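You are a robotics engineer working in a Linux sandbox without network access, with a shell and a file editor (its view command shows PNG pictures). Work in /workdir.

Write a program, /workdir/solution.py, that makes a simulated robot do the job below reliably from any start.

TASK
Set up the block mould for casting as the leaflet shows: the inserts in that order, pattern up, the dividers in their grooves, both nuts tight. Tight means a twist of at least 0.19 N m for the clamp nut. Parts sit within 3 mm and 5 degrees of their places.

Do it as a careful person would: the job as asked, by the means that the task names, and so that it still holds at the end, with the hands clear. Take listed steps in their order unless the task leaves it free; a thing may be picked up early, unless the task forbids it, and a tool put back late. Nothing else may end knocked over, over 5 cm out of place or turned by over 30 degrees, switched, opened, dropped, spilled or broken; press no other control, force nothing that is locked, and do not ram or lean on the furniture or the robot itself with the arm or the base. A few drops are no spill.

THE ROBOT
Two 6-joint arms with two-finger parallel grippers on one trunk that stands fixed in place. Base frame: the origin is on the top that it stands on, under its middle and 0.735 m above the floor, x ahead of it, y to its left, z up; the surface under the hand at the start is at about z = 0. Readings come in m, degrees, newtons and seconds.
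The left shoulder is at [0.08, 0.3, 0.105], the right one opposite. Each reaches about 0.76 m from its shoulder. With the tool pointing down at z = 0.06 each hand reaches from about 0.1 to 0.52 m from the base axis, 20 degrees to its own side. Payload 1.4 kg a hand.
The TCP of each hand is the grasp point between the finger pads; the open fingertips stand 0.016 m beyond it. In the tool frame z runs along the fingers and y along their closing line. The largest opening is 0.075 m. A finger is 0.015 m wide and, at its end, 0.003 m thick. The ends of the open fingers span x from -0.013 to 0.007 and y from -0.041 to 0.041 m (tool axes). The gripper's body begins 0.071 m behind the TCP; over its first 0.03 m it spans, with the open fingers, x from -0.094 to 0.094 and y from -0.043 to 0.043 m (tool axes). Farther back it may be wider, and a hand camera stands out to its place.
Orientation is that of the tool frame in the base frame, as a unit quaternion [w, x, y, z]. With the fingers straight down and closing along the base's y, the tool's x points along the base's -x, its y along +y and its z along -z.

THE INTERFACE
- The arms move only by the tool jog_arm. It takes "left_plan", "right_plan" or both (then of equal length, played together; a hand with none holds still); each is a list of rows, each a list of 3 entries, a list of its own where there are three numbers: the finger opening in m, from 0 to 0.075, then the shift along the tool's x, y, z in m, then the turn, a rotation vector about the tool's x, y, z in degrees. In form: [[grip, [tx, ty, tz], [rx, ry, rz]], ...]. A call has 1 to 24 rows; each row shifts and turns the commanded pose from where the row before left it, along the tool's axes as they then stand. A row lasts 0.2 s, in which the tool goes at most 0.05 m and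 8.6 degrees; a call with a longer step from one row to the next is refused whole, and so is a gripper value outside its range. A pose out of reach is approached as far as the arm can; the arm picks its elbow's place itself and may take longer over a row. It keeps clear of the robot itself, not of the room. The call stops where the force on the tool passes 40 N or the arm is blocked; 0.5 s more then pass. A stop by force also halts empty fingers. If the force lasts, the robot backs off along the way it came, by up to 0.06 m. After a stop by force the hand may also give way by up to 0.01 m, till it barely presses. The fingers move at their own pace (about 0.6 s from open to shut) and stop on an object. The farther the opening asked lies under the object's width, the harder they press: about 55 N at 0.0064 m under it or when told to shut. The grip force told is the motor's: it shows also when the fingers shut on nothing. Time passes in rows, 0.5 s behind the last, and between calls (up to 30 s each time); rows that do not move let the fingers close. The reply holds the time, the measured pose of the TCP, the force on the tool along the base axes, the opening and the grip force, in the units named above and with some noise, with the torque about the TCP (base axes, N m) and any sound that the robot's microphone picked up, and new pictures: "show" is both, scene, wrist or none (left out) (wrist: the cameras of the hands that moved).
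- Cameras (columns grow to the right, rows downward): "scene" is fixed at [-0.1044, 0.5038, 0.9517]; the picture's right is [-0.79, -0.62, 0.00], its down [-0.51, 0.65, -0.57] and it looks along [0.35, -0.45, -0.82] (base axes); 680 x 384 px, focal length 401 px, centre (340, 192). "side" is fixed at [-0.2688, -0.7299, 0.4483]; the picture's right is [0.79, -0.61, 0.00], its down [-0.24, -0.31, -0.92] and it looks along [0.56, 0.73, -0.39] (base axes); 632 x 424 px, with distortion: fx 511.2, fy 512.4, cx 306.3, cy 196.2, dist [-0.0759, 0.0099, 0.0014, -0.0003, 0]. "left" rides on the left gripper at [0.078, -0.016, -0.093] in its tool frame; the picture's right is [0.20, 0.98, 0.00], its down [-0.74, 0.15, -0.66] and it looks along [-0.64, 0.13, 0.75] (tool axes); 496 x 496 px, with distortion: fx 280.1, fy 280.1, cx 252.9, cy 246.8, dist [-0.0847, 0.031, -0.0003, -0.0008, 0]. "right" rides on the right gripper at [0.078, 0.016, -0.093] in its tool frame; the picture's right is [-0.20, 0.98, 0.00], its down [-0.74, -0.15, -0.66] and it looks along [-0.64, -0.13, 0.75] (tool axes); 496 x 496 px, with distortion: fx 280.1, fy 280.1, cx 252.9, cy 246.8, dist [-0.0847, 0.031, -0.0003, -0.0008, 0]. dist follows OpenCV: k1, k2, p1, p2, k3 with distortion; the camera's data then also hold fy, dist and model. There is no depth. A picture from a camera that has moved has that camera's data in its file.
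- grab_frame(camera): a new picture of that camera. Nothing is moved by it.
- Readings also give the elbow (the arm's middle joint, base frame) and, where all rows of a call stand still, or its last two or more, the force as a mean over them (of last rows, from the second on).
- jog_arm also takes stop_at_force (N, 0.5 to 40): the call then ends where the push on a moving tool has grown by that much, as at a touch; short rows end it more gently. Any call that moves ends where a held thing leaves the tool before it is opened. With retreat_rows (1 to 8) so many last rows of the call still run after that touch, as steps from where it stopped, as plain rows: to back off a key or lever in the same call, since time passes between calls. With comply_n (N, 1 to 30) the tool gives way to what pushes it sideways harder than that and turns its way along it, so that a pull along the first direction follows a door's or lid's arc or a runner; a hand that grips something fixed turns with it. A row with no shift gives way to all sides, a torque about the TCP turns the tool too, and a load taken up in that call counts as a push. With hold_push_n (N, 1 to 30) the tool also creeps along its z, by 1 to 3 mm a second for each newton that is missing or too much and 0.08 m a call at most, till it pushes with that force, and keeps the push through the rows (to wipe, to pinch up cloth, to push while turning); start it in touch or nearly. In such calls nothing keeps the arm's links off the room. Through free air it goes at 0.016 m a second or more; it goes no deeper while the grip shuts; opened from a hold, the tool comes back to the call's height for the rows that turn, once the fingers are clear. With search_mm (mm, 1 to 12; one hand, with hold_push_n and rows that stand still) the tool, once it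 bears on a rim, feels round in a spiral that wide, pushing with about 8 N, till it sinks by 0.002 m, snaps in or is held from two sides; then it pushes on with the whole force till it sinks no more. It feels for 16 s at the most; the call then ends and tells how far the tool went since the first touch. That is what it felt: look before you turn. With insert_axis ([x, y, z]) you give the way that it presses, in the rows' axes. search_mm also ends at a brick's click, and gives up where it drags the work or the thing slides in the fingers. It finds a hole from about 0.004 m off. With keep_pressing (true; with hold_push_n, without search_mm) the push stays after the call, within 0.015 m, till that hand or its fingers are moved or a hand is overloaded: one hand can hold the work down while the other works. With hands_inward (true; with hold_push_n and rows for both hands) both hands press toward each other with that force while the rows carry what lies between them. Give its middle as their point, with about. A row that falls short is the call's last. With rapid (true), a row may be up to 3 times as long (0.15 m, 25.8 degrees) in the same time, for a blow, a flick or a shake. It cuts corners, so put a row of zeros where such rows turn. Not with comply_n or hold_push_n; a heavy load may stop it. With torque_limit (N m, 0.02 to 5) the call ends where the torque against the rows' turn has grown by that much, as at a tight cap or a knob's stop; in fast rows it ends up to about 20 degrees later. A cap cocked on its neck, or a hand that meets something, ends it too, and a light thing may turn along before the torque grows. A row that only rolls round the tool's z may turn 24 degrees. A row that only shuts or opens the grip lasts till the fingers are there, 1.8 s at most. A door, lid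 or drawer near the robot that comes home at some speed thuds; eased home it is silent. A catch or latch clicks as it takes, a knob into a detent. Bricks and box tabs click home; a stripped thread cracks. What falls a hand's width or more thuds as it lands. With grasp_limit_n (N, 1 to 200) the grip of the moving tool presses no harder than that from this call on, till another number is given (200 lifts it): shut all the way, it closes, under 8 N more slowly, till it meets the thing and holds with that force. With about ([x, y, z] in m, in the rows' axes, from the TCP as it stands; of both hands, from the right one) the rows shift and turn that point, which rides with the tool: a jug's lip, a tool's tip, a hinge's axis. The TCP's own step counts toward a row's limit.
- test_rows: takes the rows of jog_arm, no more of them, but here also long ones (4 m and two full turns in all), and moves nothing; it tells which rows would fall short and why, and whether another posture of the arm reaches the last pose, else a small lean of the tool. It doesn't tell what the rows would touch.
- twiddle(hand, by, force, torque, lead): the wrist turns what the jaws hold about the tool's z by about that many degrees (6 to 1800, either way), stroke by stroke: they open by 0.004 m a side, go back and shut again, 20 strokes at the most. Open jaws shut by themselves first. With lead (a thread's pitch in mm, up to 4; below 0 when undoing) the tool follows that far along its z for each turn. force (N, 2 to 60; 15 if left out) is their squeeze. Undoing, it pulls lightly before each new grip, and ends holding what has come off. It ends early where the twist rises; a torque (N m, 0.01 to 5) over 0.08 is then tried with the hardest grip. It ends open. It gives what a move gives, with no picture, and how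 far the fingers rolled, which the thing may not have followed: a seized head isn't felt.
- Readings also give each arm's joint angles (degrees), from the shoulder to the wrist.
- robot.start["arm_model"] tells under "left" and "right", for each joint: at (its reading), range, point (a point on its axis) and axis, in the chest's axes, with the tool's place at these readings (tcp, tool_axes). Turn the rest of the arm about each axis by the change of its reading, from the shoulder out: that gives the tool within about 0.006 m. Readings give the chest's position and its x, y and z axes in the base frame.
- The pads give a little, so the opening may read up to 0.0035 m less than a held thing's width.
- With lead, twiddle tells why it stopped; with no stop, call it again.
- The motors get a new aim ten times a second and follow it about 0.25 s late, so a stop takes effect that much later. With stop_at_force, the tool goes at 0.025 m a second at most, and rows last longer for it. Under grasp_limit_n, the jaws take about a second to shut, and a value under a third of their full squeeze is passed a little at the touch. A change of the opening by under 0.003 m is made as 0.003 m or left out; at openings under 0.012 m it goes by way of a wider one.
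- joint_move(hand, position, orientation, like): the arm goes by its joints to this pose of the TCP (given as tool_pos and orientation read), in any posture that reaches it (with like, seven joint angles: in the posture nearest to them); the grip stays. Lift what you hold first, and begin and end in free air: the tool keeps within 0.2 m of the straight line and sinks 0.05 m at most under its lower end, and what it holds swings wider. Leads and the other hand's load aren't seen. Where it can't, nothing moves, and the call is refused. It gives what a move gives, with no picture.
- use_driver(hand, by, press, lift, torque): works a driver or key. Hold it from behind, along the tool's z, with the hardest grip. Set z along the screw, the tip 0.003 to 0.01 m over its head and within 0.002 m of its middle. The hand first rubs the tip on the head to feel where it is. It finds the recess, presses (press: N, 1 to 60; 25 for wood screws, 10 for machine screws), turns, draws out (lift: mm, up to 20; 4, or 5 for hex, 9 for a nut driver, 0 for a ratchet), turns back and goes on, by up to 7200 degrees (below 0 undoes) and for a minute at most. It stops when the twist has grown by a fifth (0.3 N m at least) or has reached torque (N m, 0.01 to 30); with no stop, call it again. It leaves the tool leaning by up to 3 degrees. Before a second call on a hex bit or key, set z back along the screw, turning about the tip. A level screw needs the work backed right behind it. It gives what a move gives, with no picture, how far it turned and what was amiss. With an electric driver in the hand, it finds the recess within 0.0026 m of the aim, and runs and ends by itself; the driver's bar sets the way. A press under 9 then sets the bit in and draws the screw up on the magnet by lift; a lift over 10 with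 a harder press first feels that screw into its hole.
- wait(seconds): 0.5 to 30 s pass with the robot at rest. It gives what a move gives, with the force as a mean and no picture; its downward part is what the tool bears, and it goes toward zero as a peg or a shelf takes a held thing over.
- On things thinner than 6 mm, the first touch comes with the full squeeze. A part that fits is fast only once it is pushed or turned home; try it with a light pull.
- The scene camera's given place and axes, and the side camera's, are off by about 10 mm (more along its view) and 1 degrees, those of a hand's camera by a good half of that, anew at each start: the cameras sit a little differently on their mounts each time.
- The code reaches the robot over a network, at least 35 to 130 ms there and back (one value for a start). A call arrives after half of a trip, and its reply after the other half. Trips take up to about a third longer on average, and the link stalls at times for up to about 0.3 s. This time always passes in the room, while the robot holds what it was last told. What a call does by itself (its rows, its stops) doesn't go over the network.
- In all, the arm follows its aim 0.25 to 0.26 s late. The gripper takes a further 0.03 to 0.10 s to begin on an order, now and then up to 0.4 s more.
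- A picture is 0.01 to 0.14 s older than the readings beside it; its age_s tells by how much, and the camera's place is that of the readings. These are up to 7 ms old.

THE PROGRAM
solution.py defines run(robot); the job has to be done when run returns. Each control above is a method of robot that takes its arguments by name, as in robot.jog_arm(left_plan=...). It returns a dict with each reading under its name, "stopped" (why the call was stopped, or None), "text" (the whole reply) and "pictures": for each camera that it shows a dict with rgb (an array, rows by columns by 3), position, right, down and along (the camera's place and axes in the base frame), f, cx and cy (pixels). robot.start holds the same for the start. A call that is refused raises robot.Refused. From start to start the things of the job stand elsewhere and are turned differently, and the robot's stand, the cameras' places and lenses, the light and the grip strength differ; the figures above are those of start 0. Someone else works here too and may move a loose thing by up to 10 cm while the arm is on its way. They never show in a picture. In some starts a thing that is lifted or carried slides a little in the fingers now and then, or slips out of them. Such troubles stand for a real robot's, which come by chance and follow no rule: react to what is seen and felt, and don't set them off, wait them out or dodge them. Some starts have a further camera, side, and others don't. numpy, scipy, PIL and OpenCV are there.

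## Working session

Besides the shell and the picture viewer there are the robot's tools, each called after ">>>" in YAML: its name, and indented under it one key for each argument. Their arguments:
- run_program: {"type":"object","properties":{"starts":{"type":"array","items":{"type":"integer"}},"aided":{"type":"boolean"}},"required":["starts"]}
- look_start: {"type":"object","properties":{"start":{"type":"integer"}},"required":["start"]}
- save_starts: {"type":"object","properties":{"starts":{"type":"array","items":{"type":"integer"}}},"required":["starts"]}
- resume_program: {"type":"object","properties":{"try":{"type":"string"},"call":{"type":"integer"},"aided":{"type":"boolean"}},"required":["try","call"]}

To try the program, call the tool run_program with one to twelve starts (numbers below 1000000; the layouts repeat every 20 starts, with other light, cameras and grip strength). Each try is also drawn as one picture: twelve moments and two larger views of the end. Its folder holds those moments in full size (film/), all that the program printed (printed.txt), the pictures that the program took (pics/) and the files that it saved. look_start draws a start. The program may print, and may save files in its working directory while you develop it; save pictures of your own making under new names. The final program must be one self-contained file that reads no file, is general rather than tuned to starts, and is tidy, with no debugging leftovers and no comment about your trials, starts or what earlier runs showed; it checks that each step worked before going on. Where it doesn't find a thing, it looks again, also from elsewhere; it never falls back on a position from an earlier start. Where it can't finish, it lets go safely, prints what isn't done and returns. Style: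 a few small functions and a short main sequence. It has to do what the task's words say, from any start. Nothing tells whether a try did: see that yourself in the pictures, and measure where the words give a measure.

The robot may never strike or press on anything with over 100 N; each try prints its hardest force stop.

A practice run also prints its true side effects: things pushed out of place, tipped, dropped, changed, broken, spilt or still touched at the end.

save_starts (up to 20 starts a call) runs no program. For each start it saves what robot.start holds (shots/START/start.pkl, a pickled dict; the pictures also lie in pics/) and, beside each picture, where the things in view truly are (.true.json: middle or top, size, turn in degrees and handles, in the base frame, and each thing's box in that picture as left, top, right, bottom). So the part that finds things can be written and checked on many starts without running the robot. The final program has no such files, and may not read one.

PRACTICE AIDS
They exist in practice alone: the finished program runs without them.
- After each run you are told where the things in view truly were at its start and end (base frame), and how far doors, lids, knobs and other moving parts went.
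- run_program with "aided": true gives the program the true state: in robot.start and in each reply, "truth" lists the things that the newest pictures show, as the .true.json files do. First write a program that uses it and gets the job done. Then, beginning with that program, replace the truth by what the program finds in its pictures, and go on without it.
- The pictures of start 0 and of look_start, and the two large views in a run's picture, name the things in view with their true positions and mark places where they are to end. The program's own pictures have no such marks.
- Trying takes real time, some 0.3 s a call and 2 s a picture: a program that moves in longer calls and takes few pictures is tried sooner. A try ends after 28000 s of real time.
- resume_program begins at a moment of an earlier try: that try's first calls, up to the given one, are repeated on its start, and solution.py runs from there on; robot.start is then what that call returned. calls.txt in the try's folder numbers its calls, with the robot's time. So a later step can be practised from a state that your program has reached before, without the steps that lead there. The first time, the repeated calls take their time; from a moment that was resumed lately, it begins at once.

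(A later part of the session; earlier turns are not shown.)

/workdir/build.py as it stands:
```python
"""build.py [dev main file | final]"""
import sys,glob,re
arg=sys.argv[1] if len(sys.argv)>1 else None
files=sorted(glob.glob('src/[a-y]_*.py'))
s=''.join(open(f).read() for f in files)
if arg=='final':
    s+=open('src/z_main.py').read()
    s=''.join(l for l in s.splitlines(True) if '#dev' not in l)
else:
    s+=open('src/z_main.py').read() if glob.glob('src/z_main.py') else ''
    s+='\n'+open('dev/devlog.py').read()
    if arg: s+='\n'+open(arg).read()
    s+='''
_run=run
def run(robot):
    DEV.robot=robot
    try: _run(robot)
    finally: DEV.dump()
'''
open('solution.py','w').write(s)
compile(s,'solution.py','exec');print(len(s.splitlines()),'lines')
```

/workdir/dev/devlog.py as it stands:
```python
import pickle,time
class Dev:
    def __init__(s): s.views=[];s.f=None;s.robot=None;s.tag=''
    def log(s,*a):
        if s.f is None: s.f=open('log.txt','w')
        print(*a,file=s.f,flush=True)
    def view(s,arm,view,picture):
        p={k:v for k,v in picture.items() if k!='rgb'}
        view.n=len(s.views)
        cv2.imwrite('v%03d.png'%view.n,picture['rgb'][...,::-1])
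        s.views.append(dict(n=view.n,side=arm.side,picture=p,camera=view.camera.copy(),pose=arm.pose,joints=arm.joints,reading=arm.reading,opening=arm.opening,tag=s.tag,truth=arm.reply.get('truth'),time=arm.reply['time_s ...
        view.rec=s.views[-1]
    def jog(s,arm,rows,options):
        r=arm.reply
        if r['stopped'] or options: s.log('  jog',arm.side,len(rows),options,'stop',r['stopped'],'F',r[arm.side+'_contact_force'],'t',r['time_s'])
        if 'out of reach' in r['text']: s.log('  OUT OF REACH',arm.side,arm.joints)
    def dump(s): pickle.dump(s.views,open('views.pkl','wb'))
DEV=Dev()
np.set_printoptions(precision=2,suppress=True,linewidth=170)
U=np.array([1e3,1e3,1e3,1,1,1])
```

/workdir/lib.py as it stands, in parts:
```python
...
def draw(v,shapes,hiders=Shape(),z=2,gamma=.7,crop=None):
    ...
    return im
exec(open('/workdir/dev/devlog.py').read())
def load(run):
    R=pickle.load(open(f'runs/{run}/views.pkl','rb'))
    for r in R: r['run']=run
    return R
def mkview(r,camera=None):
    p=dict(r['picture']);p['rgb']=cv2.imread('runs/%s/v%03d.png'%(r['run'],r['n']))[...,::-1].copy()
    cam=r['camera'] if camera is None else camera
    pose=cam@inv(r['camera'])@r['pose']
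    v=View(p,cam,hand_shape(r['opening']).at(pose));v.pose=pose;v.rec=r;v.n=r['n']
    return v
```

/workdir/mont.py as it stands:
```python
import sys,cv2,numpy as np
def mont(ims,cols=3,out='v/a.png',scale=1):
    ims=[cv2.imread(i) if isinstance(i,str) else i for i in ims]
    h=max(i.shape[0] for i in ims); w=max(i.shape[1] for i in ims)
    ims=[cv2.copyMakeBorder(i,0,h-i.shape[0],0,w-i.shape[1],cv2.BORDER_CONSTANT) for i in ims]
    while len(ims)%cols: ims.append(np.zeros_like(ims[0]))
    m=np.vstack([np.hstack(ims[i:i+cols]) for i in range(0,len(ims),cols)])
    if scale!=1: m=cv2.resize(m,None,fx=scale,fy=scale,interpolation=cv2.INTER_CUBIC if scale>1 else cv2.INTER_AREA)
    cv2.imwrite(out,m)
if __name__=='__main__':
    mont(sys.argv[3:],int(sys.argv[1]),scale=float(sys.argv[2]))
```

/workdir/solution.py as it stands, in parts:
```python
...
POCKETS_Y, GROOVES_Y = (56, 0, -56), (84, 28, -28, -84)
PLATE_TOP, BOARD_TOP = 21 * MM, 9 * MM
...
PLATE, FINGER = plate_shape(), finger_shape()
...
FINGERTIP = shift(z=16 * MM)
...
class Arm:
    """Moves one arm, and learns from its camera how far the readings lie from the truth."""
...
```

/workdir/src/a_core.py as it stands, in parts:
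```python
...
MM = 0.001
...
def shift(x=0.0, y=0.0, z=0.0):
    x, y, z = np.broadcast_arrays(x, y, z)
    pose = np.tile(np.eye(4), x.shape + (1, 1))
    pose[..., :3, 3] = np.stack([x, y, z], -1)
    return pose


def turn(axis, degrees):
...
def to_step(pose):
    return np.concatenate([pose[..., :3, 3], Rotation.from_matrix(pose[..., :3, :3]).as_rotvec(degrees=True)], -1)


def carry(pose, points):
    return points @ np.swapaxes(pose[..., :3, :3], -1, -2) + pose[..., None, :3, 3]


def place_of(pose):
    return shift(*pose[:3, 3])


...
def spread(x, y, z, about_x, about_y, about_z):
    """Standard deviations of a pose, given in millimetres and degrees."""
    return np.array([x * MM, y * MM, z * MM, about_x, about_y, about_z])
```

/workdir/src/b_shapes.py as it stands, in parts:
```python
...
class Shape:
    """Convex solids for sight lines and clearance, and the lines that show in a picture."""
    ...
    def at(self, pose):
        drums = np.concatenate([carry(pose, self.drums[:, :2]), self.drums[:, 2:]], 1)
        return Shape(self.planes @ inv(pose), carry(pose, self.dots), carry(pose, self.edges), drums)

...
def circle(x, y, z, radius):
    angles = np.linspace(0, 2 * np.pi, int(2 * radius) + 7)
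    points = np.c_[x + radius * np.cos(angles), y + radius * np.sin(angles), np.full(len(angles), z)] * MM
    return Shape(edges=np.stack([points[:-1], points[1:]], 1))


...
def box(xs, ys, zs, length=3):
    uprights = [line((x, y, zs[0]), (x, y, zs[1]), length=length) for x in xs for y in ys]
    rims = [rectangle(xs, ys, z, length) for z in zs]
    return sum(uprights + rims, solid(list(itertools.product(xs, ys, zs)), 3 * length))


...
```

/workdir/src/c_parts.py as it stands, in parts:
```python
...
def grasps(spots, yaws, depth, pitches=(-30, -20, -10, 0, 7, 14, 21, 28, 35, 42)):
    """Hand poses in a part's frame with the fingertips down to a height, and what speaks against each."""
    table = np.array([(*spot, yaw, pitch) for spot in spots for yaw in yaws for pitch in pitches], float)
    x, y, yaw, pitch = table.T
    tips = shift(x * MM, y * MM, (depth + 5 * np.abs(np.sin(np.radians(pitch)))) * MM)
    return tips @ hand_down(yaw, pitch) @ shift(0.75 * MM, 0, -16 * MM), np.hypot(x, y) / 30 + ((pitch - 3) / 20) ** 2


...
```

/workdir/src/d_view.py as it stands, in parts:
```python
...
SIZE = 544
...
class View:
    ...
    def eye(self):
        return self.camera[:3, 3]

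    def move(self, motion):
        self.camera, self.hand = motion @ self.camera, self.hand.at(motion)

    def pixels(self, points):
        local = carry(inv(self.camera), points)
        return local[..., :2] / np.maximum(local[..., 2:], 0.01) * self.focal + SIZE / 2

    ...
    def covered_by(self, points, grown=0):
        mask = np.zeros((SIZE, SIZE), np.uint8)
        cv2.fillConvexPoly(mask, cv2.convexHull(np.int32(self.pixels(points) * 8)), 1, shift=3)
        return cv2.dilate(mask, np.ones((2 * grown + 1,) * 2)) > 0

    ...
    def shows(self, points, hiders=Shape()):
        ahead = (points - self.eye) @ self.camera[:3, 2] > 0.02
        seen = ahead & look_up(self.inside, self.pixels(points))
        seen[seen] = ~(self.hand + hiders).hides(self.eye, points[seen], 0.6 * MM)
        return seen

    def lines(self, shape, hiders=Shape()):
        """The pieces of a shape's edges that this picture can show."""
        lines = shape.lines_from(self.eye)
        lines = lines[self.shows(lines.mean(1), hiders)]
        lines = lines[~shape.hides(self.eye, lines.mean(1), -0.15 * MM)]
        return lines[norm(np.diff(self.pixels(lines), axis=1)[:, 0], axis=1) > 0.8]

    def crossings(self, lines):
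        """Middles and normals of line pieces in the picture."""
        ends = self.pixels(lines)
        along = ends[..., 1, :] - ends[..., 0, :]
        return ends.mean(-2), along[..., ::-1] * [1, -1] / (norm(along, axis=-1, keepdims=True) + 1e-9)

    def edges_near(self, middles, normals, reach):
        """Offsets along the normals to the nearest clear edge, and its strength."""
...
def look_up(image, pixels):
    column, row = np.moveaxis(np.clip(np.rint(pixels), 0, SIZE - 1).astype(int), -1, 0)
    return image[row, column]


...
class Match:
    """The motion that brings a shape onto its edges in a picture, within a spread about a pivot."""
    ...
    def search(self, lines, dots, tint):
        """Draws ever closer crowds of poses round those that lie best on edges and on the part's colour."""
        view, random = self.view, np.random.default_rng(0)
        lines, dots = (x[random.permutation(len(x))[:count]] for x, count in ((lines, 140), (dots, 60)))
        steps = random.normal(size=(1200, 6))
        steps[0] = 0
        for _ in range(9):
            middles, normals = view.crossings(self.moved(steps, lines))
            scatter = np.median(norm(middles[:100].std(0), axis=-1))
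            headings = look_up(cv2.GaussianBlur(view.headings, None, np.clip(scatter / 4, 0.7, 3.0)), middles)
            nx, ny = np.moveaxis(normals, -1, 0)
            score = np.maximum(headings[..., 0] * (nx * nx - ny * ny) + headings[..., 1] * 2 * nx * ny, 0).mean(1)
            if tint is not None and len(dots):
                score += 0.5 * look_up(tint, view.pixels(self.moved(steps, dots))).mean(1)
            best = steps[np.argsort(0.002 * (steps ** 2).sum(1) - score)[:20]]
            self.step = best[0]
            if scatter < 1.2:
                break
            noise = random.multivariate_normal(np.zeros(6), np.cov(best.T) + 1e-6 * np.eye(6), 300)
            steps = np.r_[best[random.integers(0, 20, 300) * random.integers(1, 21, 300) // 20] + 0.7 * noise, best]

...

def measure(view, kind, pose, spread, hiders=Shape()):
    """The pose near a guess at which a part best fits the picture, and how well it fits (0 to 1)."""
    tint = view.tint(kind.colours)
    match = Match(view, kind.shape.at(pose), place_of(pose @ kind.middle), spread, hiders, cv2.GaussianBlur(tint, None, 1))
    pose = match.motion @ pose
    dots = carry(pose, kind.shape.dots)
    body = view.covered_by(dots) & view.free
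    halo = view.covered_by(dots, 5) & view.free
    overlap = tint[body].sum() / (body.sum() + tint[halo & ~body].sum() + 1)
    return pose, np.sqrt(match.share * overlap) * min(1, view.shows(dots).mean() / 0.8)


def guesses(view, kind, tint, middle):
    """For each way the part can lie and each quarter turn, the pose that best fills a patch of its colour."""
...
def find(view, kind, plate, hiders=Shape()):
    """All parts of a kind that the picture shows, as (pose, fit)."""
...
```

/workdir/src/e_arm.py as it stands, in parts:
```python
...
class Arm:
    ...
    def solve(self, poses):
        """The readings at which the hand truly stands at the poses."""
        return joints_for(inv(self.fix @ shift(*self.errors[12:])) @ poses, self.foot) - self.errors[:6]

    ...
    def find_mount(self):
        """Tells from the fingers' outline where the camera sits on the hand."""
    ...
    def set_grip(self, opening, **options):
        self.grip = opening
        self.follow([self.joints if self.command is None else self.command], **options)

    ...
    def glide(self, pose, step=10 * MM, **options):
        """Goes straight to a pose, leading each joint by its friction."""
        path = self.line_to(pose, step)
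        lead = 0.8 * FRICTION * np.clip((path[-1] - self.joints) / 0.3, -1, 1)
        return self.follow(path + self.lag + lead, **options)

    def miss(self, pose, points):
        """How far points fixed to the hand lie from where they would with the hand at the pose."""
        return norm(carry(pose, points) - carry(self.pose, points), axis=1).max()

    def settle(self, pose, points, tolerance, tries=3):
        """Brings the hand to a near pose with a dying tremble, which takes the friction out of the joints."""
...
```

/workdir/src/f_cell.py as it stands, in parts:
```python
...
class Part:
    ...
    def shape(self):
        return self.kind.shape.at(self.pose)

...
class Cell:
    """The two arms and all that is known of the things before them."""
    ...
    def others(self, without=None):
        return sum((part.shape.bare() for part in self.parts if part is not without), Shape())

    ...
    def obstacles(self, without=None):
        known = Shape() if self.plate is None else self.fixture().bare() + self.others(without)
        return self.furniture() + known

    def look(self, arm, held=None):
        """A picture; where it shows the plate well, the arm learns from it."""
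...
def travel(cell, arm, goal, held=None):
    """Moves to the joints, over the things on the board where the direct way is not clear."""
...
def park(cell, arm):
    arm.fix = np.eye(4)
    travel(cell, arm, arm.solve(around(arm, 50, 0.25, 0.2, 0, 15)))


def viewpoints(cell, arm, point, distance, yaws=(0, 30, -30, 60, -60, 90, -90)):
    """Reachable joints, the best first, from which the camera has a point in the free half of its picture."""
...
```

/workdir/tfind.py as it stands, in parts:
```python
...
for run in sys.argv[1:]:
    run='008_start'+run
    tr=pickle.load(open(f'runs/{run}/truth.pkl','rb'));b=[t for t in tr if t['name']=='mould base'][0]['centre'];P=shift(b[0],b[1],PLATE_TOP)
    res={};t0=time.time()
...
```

```bash
cd /workdir; python3 - <<'E'
s=open('src/d_view.py').read()
s=s.replace('''def measure(view, kind, pose, spread, hiders=Shape()):
    """The pose near a guess at which a part best fits the picture, and how well it fits (0 to 1)."""
    tint = view.tint(kind.colours)
    match = Match(view, kind.shape.at(pose), place_of(pose @ kind.middle), spread, hiders, cv2.GaussianBlur(tint, None, 1))
    pose = match.motion @ pose
    dots = carry(pose, kind.shape.dots)
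    body = view.covered_by(dots) & view.free
    halo = view.covered_by(dots, 5) & view.free
    overlap = tint[body].sum() / (body.sum() + tint[halo & ~body].sum() + 1)
''','''def measure(view, kind, pose, spread, hiders=Shape(), pivot=None):
    """The pose near a guess at which a part best fits the picture, and how well it fits (0 to 1)."""
    tint = view.tint(kind.colours) if kind.colours else None
    pivot = place_of(pose @ kind.middle) if pivot is None else pivot
    match = Match(view, kind.shape.at(pose), pivot, spread, hiders, tint)
    pose = match.motion @ pose
    DEV.match(view, kind.name, match, kind.shape.at(pose), hiders)  #dev
    if tint is None:
        return pose, match.share
    dots = carry(pose, kind.shape.dots)
    body = view.covered_by(dots) & view.free
    halo = view.covered_by(dots, 5) & view.free
    overlap = tint[body].sum() / (body.sum() + tint[halo & ~body].sum() + 1)
''')
s=s.replace("min(1, view.shows(dots).mean() / 0.8)","min(1, look_up(view.inside, view.pixels(dots)).mean() / 0.7)")
s=s.replace('''        for _ in range(9):
            middles''','''        tint = None if tint is None else cv2.GaussianBlur(tint, None, 1)
        for _ in range(9):
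            middles''')
open('src/d_view.py','w').write(s)
s=open('dev/devlog.py').read()
s=s.replace('''    def jog(''','''    quiet=False
    def match(s,view,name,m,shape,hiders):
        if s.quiet or not hasattr(view,'rec') or 'run' in view.rec: return
        L=view.lines(shape,hiders)
        view.rec['matches'].append((name,view.pixels(L.mean(1)).astype(np.float32) if len(L) else np.zeros((0,2)),m.share))
        s.log('   v%d %s n%d %.2f'%(view.n,name,m.count,m.share),m.step*m.spread*U,'+-',m.doubt*U)
    def save(s,cell,name):
        st=dict(plate=cell.plate,parts=[(KINDS.index(p.kind),p.pose,p.fit,p.placed) for p in cell.parts],arms=[{k:v for k,v in vars(a).items() if k not in('robot',)} for a in cell.arms],extra={k:v for k,v in vars(cell).items() if k not in('plate','parts','arms')})
        pickle.dump(st,open('ck%d.pkl'%s.robot.calls,'wb'));s.log('CHECKPOINT',name,'call',s.robot.calls,'t',max(a.reply['time_s'] for a in cell.arms))
    def restore(s,robot,path):
        st=pickle.load(open(path,'rb'));c=Cell.__new__(Cell);c.plate=st['plate'];c.parts=[];c.arms=[];vars(c).update(st['extra'])
        for k,pose,fit,placed in st['parts']:
            c.parts.append(Part(KINDS[k],pose,fit));c.parts[-1].placed=placed
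        for d in st['arms']:
            a=Arm.__new__(Arm);vars(a).update(d);a.robot=robot;c.arms.append(a)
        return c
    def jog(''')
s+='''KINDS=INSERTS+[RAIL,DIVIDER,BAR,NUT]
class Counter:
    def __init__(s,robot): s._r=robot;s.calls=0;s.start=robot.start;s.Refused=robot.Refused
    def __getattr__(s,n):
        f=getattr(s._r,n)
        def g(**k):
            s.calls+=1;return f(**k)
        return g
'''
open('dev/devlog.py','w').write(s)
s=open('build.py').read()
s=s.replace("    DEV.robot=robot\n","    robot=DEV.robot=Counter(robot)\n")
open('build.py','w').write(s)
E
cat > src/g_plan.py <<'E'


# ---------------------------------------------------------------- choosing a grasp

ROOM_TO_GRASP, ROOM_TO_RELEASE = 18 * MM, 4 * MM


def strain(arm, poses, lift):
    """How hard hand poses, and the way straight up from them, are on the arm; infinite out of reach."""
    margin = np.minimum(arm.margin(arm.solve(poses)), arm.margin(arm.solve(shift(z=lift) @ poses)))
    return np.where(margin > 3, 6 / np.maximum(margin, 3), np.inf)


def crowding(arm, pose, opening, obstacles):
    """How near the hand comes to things at a pose and on the way down to it; infinite where it would touch."""
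    room = gap(arm.body(opening), shift(z=np.array([0, 12, 30]) * MM) @ pose, obstacles)
    return np.inf if room < 0.3 * MM else 3 * max(0.0, 1 - room / (7 * MM))


def direct_moves(cell, kind, pose, goal):
    """The cost of carrying a part straight to its goal, by arm, twin of the goal and grasp."""
    targets = goal @ kind.twins[:, None] @ kind.grasps
    return np.array([kind.awkward + strain(arm, pose @ kind.grasps, 30 * MM) + strain(arm, targets, kind.sink + 6 * MM)
                     for arm in cell.arms])


def best_move(cell, part, costs, targets):
    """Of the cheapest carries (by arm, target and grasp), the one that also leaves the hand most room."""
    kind, best = part.kind, (np.inf, None, None, None)
    at_start, at_end, picks = cell.obstacles(), cell.obstacles(part), {}
    for index in np.argsort(costs, axis=None)[:150]:
        a, t, g = np.unravel_index(index, costs.shape)
        if costs[a, t, g] + 0.7 >= best[0]:
            break
        arm, grasp = cell.arms[a], kind.grasps[g]
        if (a, g) not in picks:
            picks[a, g] = costs[a, t, g] * 0 + crowding(arm, part.pose @ grasp, kind.width + ROOM_TO_GRASP, at_start)
        if costs[a, t, g] + picks[a, g] < best[0]:
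            cost = costs[a, t, g] + picks[a, g] + crowding(arm, targets[t] @ grasp, kind.width + ROOM_TO_RELEASE, at_end)
            best = min(best, (cost, arm, grasp, targets[t]), key=lambda move: move[0])
    return best
E
cat > src/h_act.py <<'E'


# ---------------------------------------------------------------- taking and setting down

TIPS = np.array([[0, -0.02, 0.016], [0, 0.02, 0.016]])


def glance(cell, arm, part):
    """Looks at the part in the hand; gives its pose in the hand."""
    expected = inv(arm.pose) @ part.pose
    view = cell.look(arm, part)
    pose, fit = measure(view, part.kind, arm.pose @ expected, spread(2, 0.6, 2, 1, 3, 1), pivot=arm.pose @ FINGERTIP)
    DEV.log("   held fit %.2f" % fit, "opening", arm.opening)  #dev
    part.pose = pose
    return inv(arm.pose) @ pose


def pick(cell, arm, part, grasp):
    kind = part.kind
    above = shift(z=part.shape.dots[:, 2].max() + 14 * MM - (part.pose @ grasp @ FINGERTIP)[2, 3])
    arm.grip = kind.width + ROOM_TO_GRASP
    travel(cell, arm, arm.solve(above @ part.pose @ grasp))
    view = cell.look(arm)
    tilt = 1.5 if kind.length > 0.055 else 6
    part.pose, fit = measure(view, kind, part.pose, spread(5, 5, 3, tilt, tilt, 3), cell.others(part) + BOARD.at(cell.plate))
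    DEV.log("  pick fit %.2f" % fit)  #dev
    target = part.pose @ grasp
    if arm.miss(above @ target, TIPS) > 3 * MM:
        arm.glide(above @ target)
    arm.glide(target)
    DEV.log("  glide miss", arm.miss(target, TIPS))  #dev
    arm.settle(target, TIPS, 1.2 * MM, 2)
    held = inv(arm.pose) @ part.pose
    arm.set_grip(0.0)
    DEV.log("  closed", arm.opening, arm.reply[arm.side + "_gripper_force"])  #dev
    arm.glide(shift(z=25 * MM) @ arm.pose)
    part.pose = arm.pose @ inv(grasp)
    DEV.log("  in hand", to_step(grasp @ glance(cell, arm, part)) * U, "expected", to_step(grasp @ held) * U)  #dev


def carry_over(cell, arm, part, pose, tolerance):
    """Brings the held part to a pose by eye."""
    held = inv(arm.pose) @ part.pose
    travel(cell, arm, arm.solve(shift(z=5 * MM) @ pose @ inv(held)), part)
    for _ in range(4):
        held = glance(cell, arm, part)
        points = carry(held, part.kind.shape.dots[part.kind.shape.dots[:, 2] < MM])
        DEV.log("  off", to_step(inv(pose) @ part.pose) * U, round(arm.miss(pose @ inv(held), points) * 1e3, 2))  #dev
        if arm.miss(pose @ inv(held), points) < 1.5 * tolerance:
            break
        arm.settle(pose @ inv(held), points, tolerance)
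        part.pose = arm.pose @ held
    return held
E
cat > dev/common.py <<'E'
def goals(c):
    P=c.plate;m=lambda x,y,z:P@shift(x*MM,y*MM,z*MM)
    return [(k,m(0,y,-4)) for k,y in zip(INSERTS,POCKETS_Y)]+[(RAIL,m(38,0,0)),(RAIL,m(-38,0,0)@HALF_TURN)]+[(DIVIDER,m(0,y,0)) for y in GROOVES_Y]+[(BAR,m(x,0,40)) for x in(38,-38)]+[(NUT,m(x,0,48)) for x in(38,-38)]
KN={'flower insert':INSERTS[0],'pyramid insert':INSERTS[1],'ring insert':INSERTS[2],'grooved rail':RAIL,'clamp bar':BAR,'clamp nut':NUT,'divider':DIVIDER}
def truth_setup(robot):
    c=Cell(robot);tr=robot.start['truth'];pickle.dump(tr,open('truth.pkl','wb'))
    b=[t for t in tr if t['name']=='mould base'][0]['centre'];c.plate=shift(b[0],b[1],PLATE_TOP)
    for t in tr:
        if t['name'] in KN:
            k=KN[t['name']];c.parts.append(Part(k,shift(*t['centre'])@turn('z',t['yaw']+(-90 if k is RAIL else 90))@inv(k.middle)))
    for A in c.arms: park(c,A)
    for A in c.arms:
        ok=False
        for yaws,d in (((0,20,-20),.27),((55,35,20),.24),((-55,-35,-20),.24),((0,20,-20),.19)):
            q=next(viewpoints(c,A,c.plate[:3,3],d,yaws),None)
            if q is None: continue
            A.fix=np.eye(4);travel(c,A,q)
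            ok=ok or A.find_mount()
            c.look(A)
        park(c,A)
    return c
def choose(c,kind,goal):
    moves=[(best_move(c,p,direct_moves(c,kind,p.pose,goal),goal@kind.twins),p) for p in c.parts if p.kind is kind and not p.placed]
    (cost,arm,grasp,target),part=min(moves,key=lambda m:m[0][0])
    DEV.log('PLAN',kind.name,cost,arm and arm.side,grasp is not None and (to_step(grasp)*U))
    return part,arm,grasp,target
E
cat > dev/m1.py <<'E'
def run(robot):
    c=truth_setup(robot);DEV.save(c,'setup')
    last=None
    for kind,goal in goals(c)[:3]:
        part,arm,grasp,target=choose(c,kind,goal)
        if last not in(None,arm): park(c,last)
        last=arm
        pick(c,arm,part,grasp)
        held=carry_over(c,arm,part,shift(z=kind.sink+2.5*MM)@target,.5*MM)
        DEV.save(c,'over '+kind.name)
        rep=lambda t:DEV.log('  ',t,to_step(inv(target)@arm.pose@held)*U,arm.reply[arm.side+'_contact_force'])
        arm.glide(shift(z=-1*MM)@target@inv(held),2*MM);rep('down')
        part.pose=arm.pose@held;held=glance(c,arm,part);rep('seen')
        arm.set_grip(kind.width+5*MM);rep('open')
        arm.glide(shift(z=35*MM)@arm.pose)
        v=c.look(arm);part.pose,fit=measure(v,kind,target,spread(1,1,2,2,2,1),c.others(part)+PLATE.at(c.plate));part.placed=True
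        DEV.log('RESULT',kind.name,round(fit,2),to_step(inv(target)@part.pose)*U)
        DEV.save(c,'placed '+kind.name)
E
sed -i "s#    if arg: s+=#    s+='\\\\n'+open('dev/common.py').read()\n    if arg: s+=#" build.py; python3 build.py dev/m1.py
cat > ov.py <<'E'
"""ov.py run cols zoom crop n n n : overlay the logged matches"""
from lib import *
R=load(sys.argv[1]);z=float(sys.argv[3]);crop=int(sys.argv[4]);ims=[]
for n in sys.argv[5:]:
    r=R[int(n)];v=mkview(r)
    im=cv2.resize((255*(v.rgb[...,::-1].clip(0,255)/255)**.7).astype(np.uint8),None,fx=z,fy=z,interpolation=cv2.INTER_CUBIC)
    for k,(name,P,sh) in enumerate(r['matches']):
        for p in (P+.5)*z-.5: cv2.circle(im,tuple(int(x) for x in np.rint(p*8)),5,(0,255,0) if name=='fixture' else [(255,255,0),(0,255,255),(255,0,255)][k%3],-1,cv2.LINE_AA,3)
    if crop:
        c=v.pixels(carry(r['pose'],np.array([[0,0,.025]])))[0]*z;h=int(crop*z/2);x,y=np.clip(c-h,0,SIZE*z-2*h).astype(int);im=im[y:y+2*h,x:x+2*h].copy()
    else: im=im[:int(420*z)].copy()
    cv2.putText(im,n,(4,16),0,.6,(255,255,255),2);ims.append(im)
mont(ims,int(sys.argv[2]))
E
```

```text
1024 lines
```

>>> run_program:
  starts: [3]
  aided: true

```text
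start 3: the program crashed; ended at 64 s after 36 calls; force stops 0; side effects: none; picture: runs/009_start3/film.png
truly, at the start (base frame, m): flower insert middle [0.131, 0.177, 0.01], turned -26.0 degrees; pyramid insert middle [0.234, 0.391, 0.019], turned -180.0 degrees; ring insert middle [0.276, 0.141, 0.019], turned 105.0 degrees; grooved rail middle [0.343, 0.376, 0.029], turned 104.0 degrees; clamp bar middle [0.38, -0.34, 0.021], turned -91.0 degrees; grooved rail middle [0.46, 0.246, 0.029], turned 69.0 degrees; clamp bar middle [0.44, -0.34, 0.021], turned -89.0 degrees; divider middle [0.26, -0.255, 0.029], turned -90.0 degrees; divider middle [0.26, -0.3, 0.029], turned -90.0 degrees; divider middle [0.26, -0.345, 0.029], turned -90.0 degrees; divider middle [0.26, -0.39, 0.029], turned -90.0 degrees; clamp nut middle [0.173, -0.476, 0.017], turned 123.0 degrees; clamp nut middle [0.325, -0.298, 0.017], turned 123.0 degrees; block mould work board middle [0.35, -0.04, 0.011], turned -90.0 degrees; mould base middle [0.33, -0.04, 0.045], turned -90.0 degrees; leaflet middle [0.654, -0.066, 0.133], turned -87.0 degrees
truly, at the end (base frame, m): flower insert middle [0.187, 0.122, 0.019], turned -52.0 degrees; pyramid insert middle [0.234, 0.391, 0.019], turned -180.0 degrees; ring insert middle [0.276, 0.141, 0.019], turned 105.0 degrees; grooved rail middle [0.343, 0.376, 0.029], turned 104.0 degrees; clamp bar middle [0.38, -0.34, 0.021], turned -91.0 degrees; grooved rail middle [0.46, 0.246, 0.029], turned 69.0 degrees; clamp bar middle [0.44, -0.34, 0.021], turned -89.0 degrees; divider middle [0.26, -0.255, 0.029], turned -90.0 degrees; divider middle [0.26, -0.3, 0.029], turned -90.0 degrees; divider middle [0.26, -0.345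, 0.029], turned -90.0 degrees; divider middle [0.26, -0.39, 0.029], turned -90.0 degrees; clamp nut middle [0.173, -0.476, 0.017], turned 123.0 degrees; clamp nut middle [0.325, -0.298, 0.017], turned 123.0 degrees; mould base middle [0.33, -0.04, 0.045], turned -90.0 degrees; block mould work board middle [0.35, -0.04, 0.011], turned -90.0 degrees
Traceback (most recent call last):
  File "solution.py", line 1023, in run
    try: _run(robot)
         ~~~~^^^^^^^
  File "solution.py", line 1009, in run
    held=carry_over(c,arm,part,shift(z=kind.sink+2.5*MM)@target,.5*MM)
  File "solution.py", line 918, in carry_over
    travel(cell, arm, arm.solve(shift(z=5 * MM) @ pose @ inv(held)), part)
    ~~~~~~^^^^^^^^^^^^^^^^^^^^^^^^^^^^^^^^^^^^^^^^^^^^^^^^^^^^^^^^^^^^^^^^
  File "solution.py", line 810, in travel
    raise Trouble("the way is not clear")
<run_path>.Trouble: the way is not clear
```

```bash
cd /workdir; cat runs/009_start3/log.txt | cut -c1-170
```

```text
  travel left 1 clear 39 [50.   -6.56 92.73 78.83  0.    0.  ]
  travel right 1 clear 77 [-50.    -6.56  92.73  78.83  -0.    -0.  ]
  travel left 1 clear 66 [-49.06  18.9   71.99  74.13   0.64   2.37]
mount left 0.9538461538461539 [-0.99 -1.95 -5.25 -0.65 -0.4   0.07]
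   v1 fixture n598 0.57 [-19.1   -2.2    3.55  -5.63  -2.1   -1.34] +- [0.23 0.53 0.22 0.09 0.05 0.05]
  travel left 1 clear 50 [-58.73  24.68  66.64  75.34 -11.84 -61.04]
   v2 fixture n483 0.64 [ 1.34  1.48  0.37  0.27 -0.55 -0.88] +- [0.29 0.35 0.14 0.07 0.06 0.04]
  travel left 1 clear 50 [-47.6   29.86  58.67  77.45  14.49  58.26]
   v3 fixture n535 0.67 [ 0.87 -1.01 -0.48 -0.    0.27  0.15] +- [0.25 0.31 0.14 0.06 0.04 0.07]
  travel left 1 clear 18 [-51.07  40.02  51.67  77.03  -0.44 -19.36]
   v4 fixture n452 0.67 [0.54 0.3  1.56 0.37 0.05 0.14] +- [0.1  0.1  0.14 0.05 0.06 0.03]
  travel left 1 clear 24 [52.07 -8.58 93.39 73.65  2.08  2.19]
  travel right 1 clear 67 [40.95  5.23 88.82 70.97 -0.77 -2.87]
mount right 0.9769230769230769 [ 5.63  4.77 -5.26  0.28 -0.31 -0.12]
   v6 fixture n672 0.90 [ 2.99  2.65  1.13 -0.43 -1.38  2.16] +- [0.29 0.49 0.15 0.09 0.06 0.05]
  travel right 1 clear 56 [ 42.3   25.97  64.85  85.9   -4.65 -53.98]
   v7 fixture n493 0.87 [ 3.87  2.51  1.04  0.55  0.28 -0.24] +- [0.32 0.33 0.19 0.07 0.07 0.06]
  travel right 1 clear 55 [43.15 20.97 71.95 83.77  4.06 56.24]
   v8 fixture n704 0.88 [-2.3   1.31  0.55  0.23  0.4   0.26] +- [0.2  0.34 0.11 0.07 0.04 0.04]
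  travel right 1 clear 20 [41.15 25.47 75.78 73.26  1.3  19.34]
   v9 fixture n556 0.86 [-0.09 -1.49  0.64 -0.07  0.22  0.2 ] +- [0.11 0.1  0.14 0.06 0.08 0.03]
  travel right 1 clear 20 [-49.35  -5.16  90.94  78.69  -0.04   2.94]
CHECKPOINT setup call 24 t 42.1
PLAN flower insert 2.644426997921141 left [  0.     2.69  22.4  123.66 123.66  -7.56]
  travel left 2 clear 32 [-60.99 -29.13 142.06  54.67  -2.65 -34.56]
   v10 flower insert n97 0.72 [-5.94 -0.48  1.31  1.85  1.79  0.03] +- [0.23 0.11 0.35 0.75 0.5  0.36]
  pick fit 0.65
  glide miss 0.0012733753951970346
   settle 1.24 [-0.69  0.09 -0.96  0.21  0.03  0.08] lag [ 0.19 -0.15 -0.09  0.09  0.07  0.25]
   settle 0.82 [-0.34  0.58  0.26 -0.02  0.13 -0.27] lag [ 0.14 -0.05 -0.11 -0.01 -0.04  0.  ]
  closed 0.0456 50.0
   v11 flower insert n67 0.64 [ 1.3   1.15 -0.37  0.83  1.97  0.3 ] +- [0.32 0.22 0.46 0.71 0.34 0.47]
   held fit 0.43 opening 0.0456
  in hand [ 1.05  1.56  0.19  1.97  0.78 -0.4 ] expected [-0.34 -0.62 -0.23 -0.1  -0.07  0.28]
  travel left 3 clear 29 [-50.8   24.62  89.17  52.25   6.4   38.74]
  jog left 12 {} stop stopped in row 7 (left hand): the held thing left the tool; the commanded pose is now the measured one F [-1.6, 1.6, -1.8] t 63.8
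```

```bash
cd /workdir; python3 ov.py 009_start3 2 1.4 0 1 4 10 11; tail -5 runs/009_start3/calls.txt
```

```text
32 59.4 s jog_arm
33 60.5 s jog_arm
34 60.5 s grab_frame
35 62.1 s jog_arm
36 63.8 s jog_arm
```

View /workdir/v/a.png

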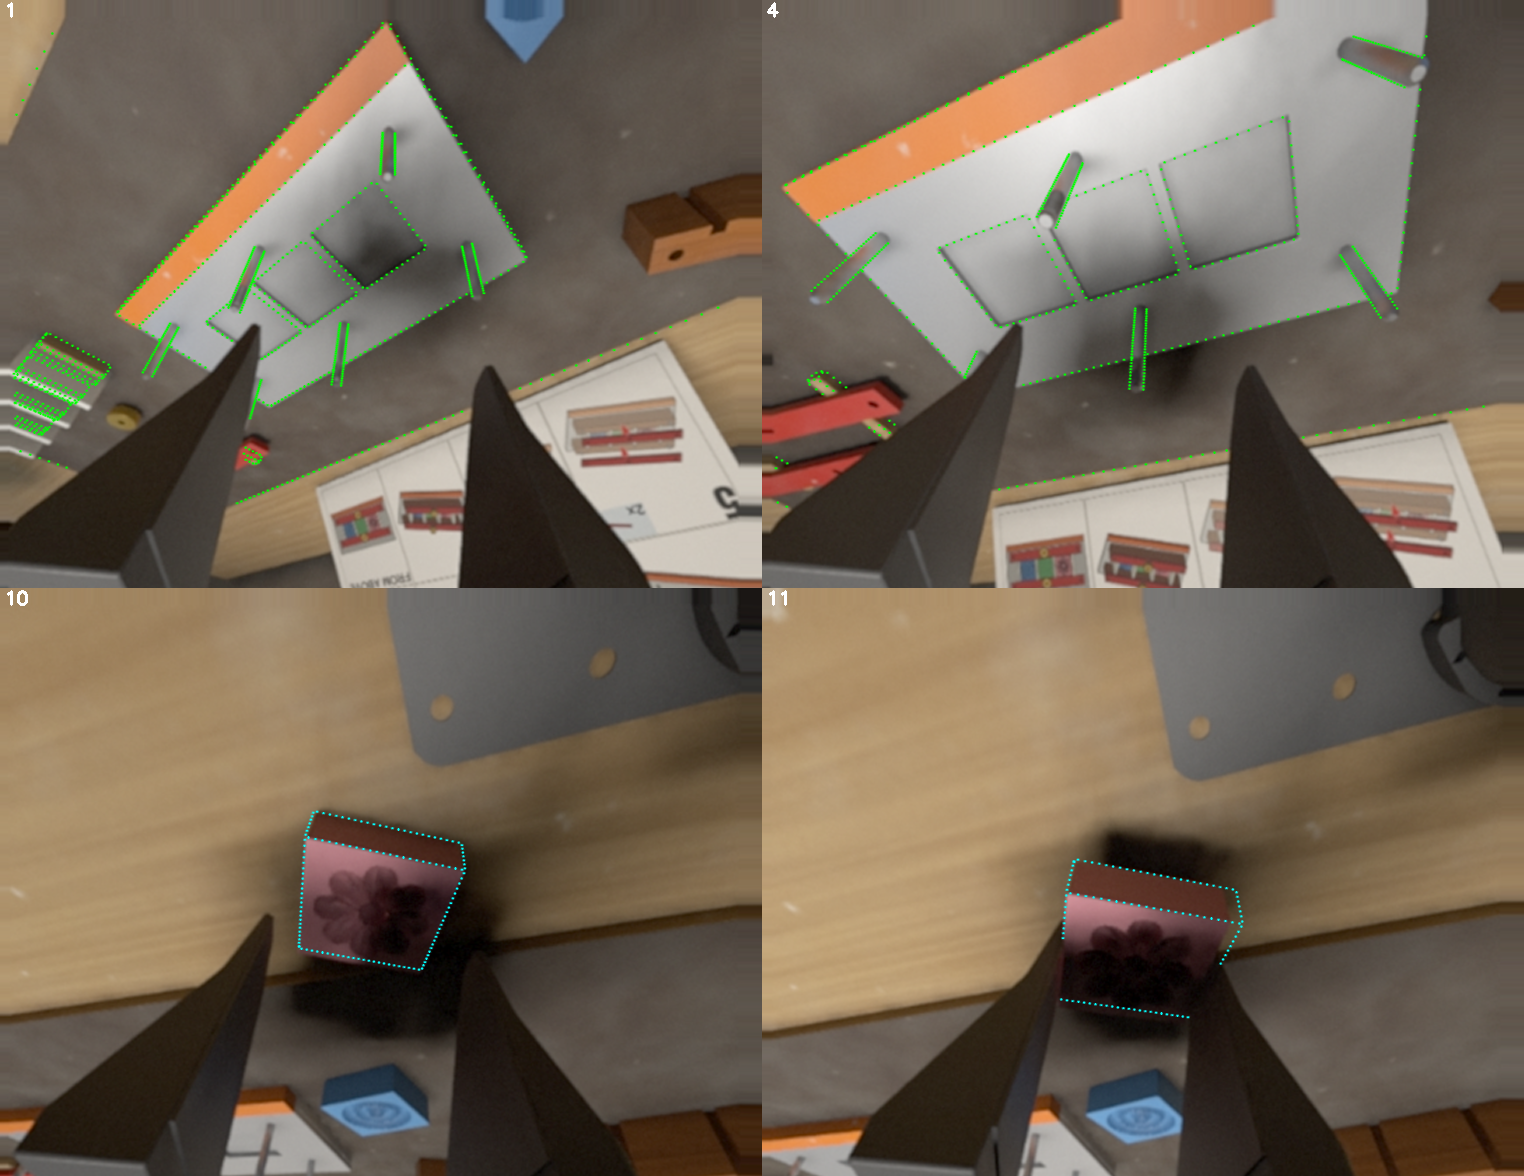

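```bash
cd /workdir; cat > t.py <<'E'
from lib import *
R=load('009_start3');ims=[]
for n in (10,11):
    v=mkview(R[n]);c=R[n]['matches'][-1][1].mean(0).astype(int)
    im=v.rgb[c[1]-75:c[1]+75,c[0]-90:c[0]+90,::-1]
    im=(np.log(im+4)-np.log(4))/np.log(200/4)*255
    ims.append(cv2.resize(im.clip(0,255).astype(np.uint8),None,fx=4,fy=4,interpolation=cv2.INTER_CUBIC))
mont(ims,2)
E
python3 t.py
```

```text
(no output)
```

View /workdir/v/a.png

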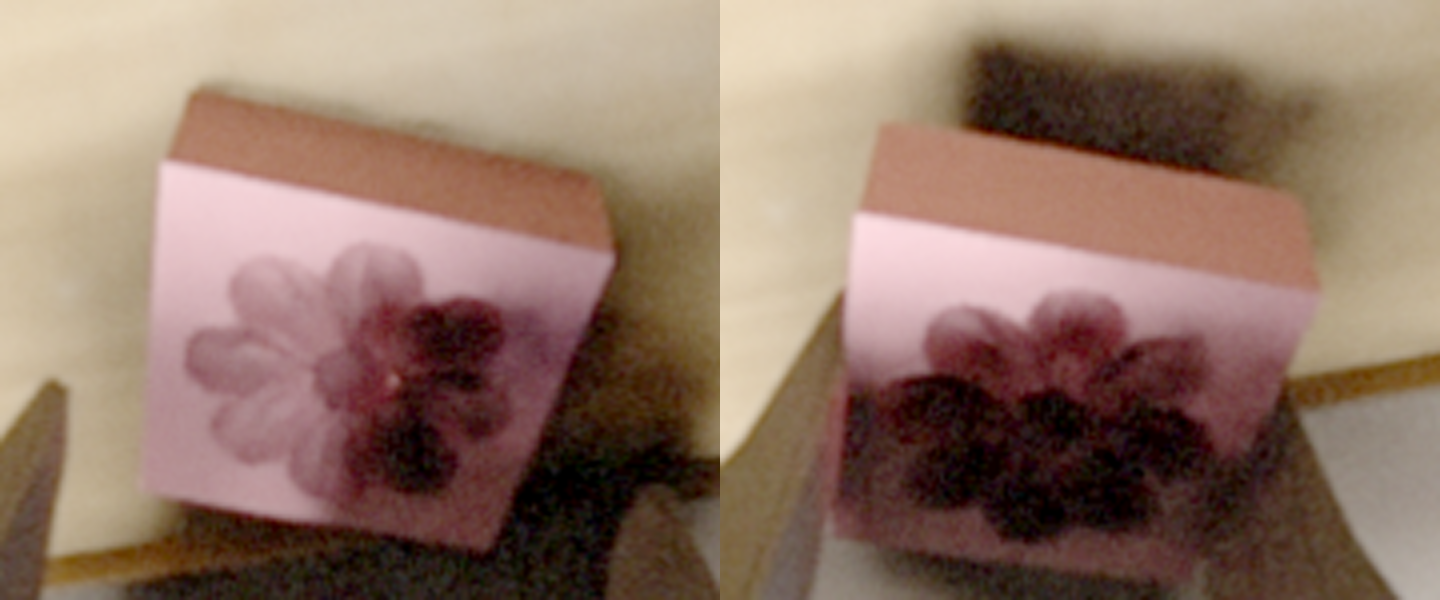

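```bash
cd /workdir; cat > t.py <<'E'
from lib import *
DB=pickle.load(open('db.pkl','rb'))
def hfit(v,pose):
    o=[]
    for h in (10,11,12,13,14,15,16):
        S=box((-24.5,24.5),(-24.5,24.5),(0,h),2).at(pose)
        m=Match(v,S,pose,spread(3,3,3,3,3,3))
        L=v.lines(S.at(m.motion));d,s=v.edges_near(*v.crossings(L),2);o.append(np.minimum(np.abs(d),1).mean())
    return np.array(o)
R=load('009_start3')
for n in (10,11):
    v=mkview(R[n]);v.chroma-=[.03,-.06]
    p=max(guesses(v,INSERTS[0],v.tint(PINK),np.array([.131,.177,.025*(n-10)])),key=lambda p:measure(v,INSERTS[0],p,spread(3,3,3,3,3,3))[1])
    p=measure(v,INSERTS[0],p,spread(3,3,3,3,3,3))[0];print(hfit(v,p))
for run,n,k in [('15',3,0),('15',17,2),('15',2,1),('7',4,2),('1',2,2),('1',0,1),('8',1,1),('8',20,0),('7',1,0)]:
    run='008_start'+run
    tr=pickle.load(open(f'runs/{run}/truth.pkl','rb'));b=[t for t in tr if t['name']=='mould base'][0]['centre'];P=shift(b[0],b[1],PLATE_TOP)
    r=[r for r in DB if r['run']==run and r['n']==n][0];v=mkview(r,r['best']);v.chroma-=[.03,-.06]
    p=find(v,INSERTS[k],P)[0][0];print(k,hfit(v,p))
E
python3 t.py
```

```text
[0.53 0.47 0.31 0.33 0.3  0.35 0.38]
[0.67 0.51 0.57 0.49 0.5  0.49 0.48]
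0 [0.2  0.2  0.21 0.2  0.18 0.14 0.11]
2 [0.43 0.39 0.34 0.31 0.29 0.28 0.27]
1 [0.22 0.23 0.24 0.25 0.26 0.25 0.2 ]
2 [0.25 0.26 0.26 0.33 0.28 0.22 0.18]
2 [0.26 0.27 0.28 0.26 0.27 0.3  0.29]
1 [0.28 0.26 0.31 0.27 0.26 0.34 0.28]
1 [0.31 0.32 0.37 0.38 0.31 0.24 0.2 ]
0 [0.31 0.29 0.29 0.29 0.26 0.28 0.33]
0 [0.27 0.3  0.33 0.36 0.37 0.27 0.19]
```

```bash
cd /workdir; cat > t.py <<'E'
from lib import *
DB=pickle.load(open('db.pkl','rb'))
cal=pickle.load(open('cal.pkl','rb'))
HS=np.arange(11,20)
res=[[],[],[]];ims=[]
for r in DB:
    if r['n'] not in [s[2] for s in cal[r['run'],r['side']][0]]: continue
    tr=pickle.load(open(f"runs/{r['run']}/truth.pkl",'rb'));v=None
    for t in tr:
        if 'insert' not in t['name'] or t['tilt']>0: continue
        k=['f','p','r'].index(t['name'][0]);pose=shift(*t['centre'][:2],BOARD_TOP if t['centre'][2]>.015 else 0)@turn('z',t['yaw'])
        if norm(r['best'][:3,3]-t['centre'])>.33: continue
        v=v or mkview(r,r['best'])
        if v.shows(carry(pose,INSERTS[0].shape.dots)).mean()<.99: continue
        ray=pose[:3,3]-v.eye;ang=np.degrees(np.arccos(-ray[2]/norm(ray)))
        if ang<35: continue
        o=[]
        for h in HS:
            S=box((-24.5,24.5),(-24.5,24.5),(0,h),2).at(pose)
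            m=Match(v,S,pose,spread(2,2,.7,.3,.3,1))
            L=v.lines(S.at(m.motion));d,s=v.edges_near(*v.crossings(L),2);o.append(np.minimum(np.abs(d),1).mean())
            if h==16 and len(res[k])<4: ims.append(draw(v,[S.at(m.motion)],z=3,crop=110))
        res[k].append(o)
for k in range(3): print(k,len(res[k]),np.mean(res[k],0))
mont(ims,4)
E
python3 t.py
```

```text
0 1 [0.56 0.6  0.6  0.58 0.57 0.46 0.36 0.36 0.42]
1 0 nan
2 10 [0.57 0.59 0.57 0.55 0.53 0.49 0.35 0.31 0.43]
numpy/_core/fromnumeric.py:3860: RuntimeWarning: Mean of empty slice.
  return _methods._mean(a, axis=axis, dtype=dtype,
numpy/_core/_methods.py:144: RuntimeWarning: invalid value encountered in scalar divide
  ret = ret.dtype.type(ret / rcount)
```

View /workdir/v/a.png

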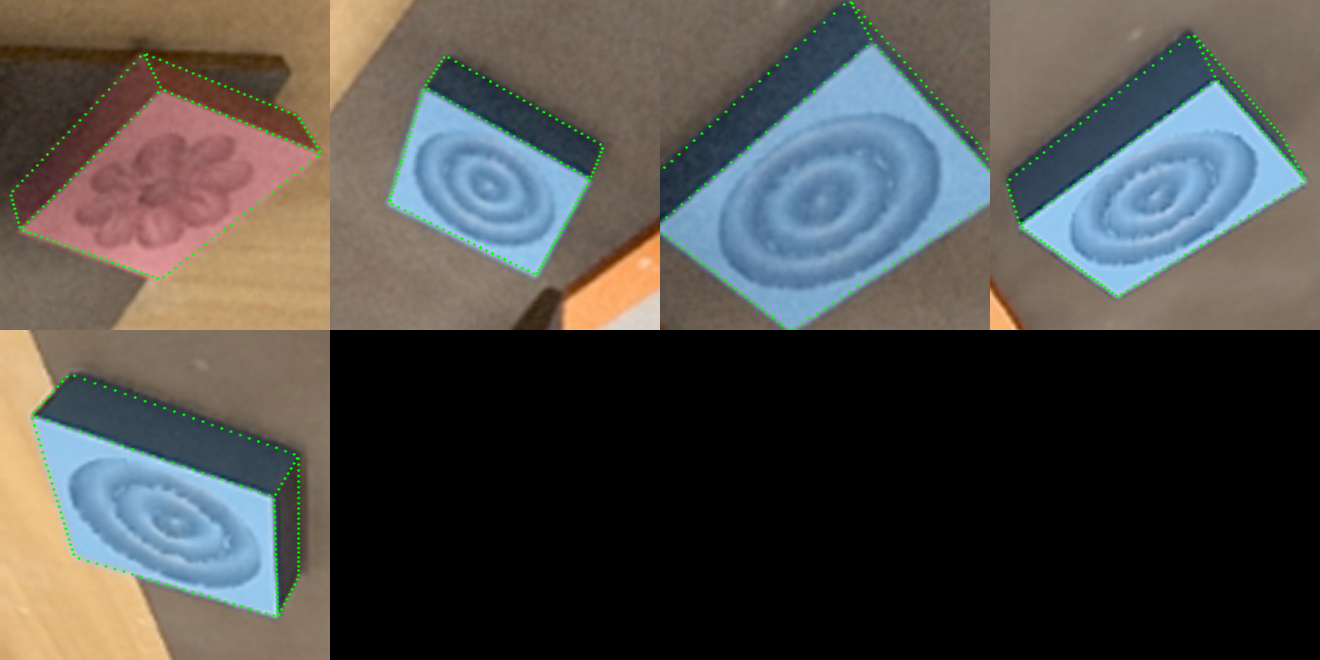

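```bash
cd /workdir; cat > t.py <<'E'
from lib import *
DB=pickle.load(open('db.pkl','rb'))
cal=pickle.load(open('cal.pkl','rb'))
res={}
for r in DB:
    if r['n'] not in [s[2] for s in cal[r['run'],r['side']][0]]: continue
    tr=pickle.load(open(f"runs/{r['run']}/truth.pkl",'rb'));v=None
    for t in tr:
        if 'insert' not in t['name'] or t['tilt']>0: continue
        pose=shift(*t['centre'][:2],BOARD_TOP if t['centre'][2]>.015 else 0)@turn('z',t['yaw'])
        if norm(r['best'][:3,3]-t['centre'])>.33: continue
        v=v or mkview(r,r['best'])
        if v.shows(carry(pose,INSERTS[0].shape.dots)).mean()<.99: continue
        for w in (47.5,48,48.5,49):
          for h in (17,17.5,18,18.5,19):
            S=box((-w/2,w/2),(-w/2,w/2),(0,h),2).at(pose)
            m=Match(v,S,pose,spread(2,2,.3,.2,.2,1))
            L=v.lines(S.at(m.motion));d,s=v.edges_near(*v.crossings(L),2);res.setdefault((w,h),[]).append(np.minimum(np.abs(d),1).mean())
print(len(res[48,18]));print(np.array([np.mean(x) for x in res.values()]).reshape(4,5).round(3)*10)
E
python3 t.py
```

```text
19
[[5.05 5.21 5.65 6.06 5.85]
 [5.06 5.1  5.31 5.28 4.97]
 [4.78 4.6  4.44 4.32 4.53]
 [4.07 3.7  3.69 3.98 4.42]]
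```

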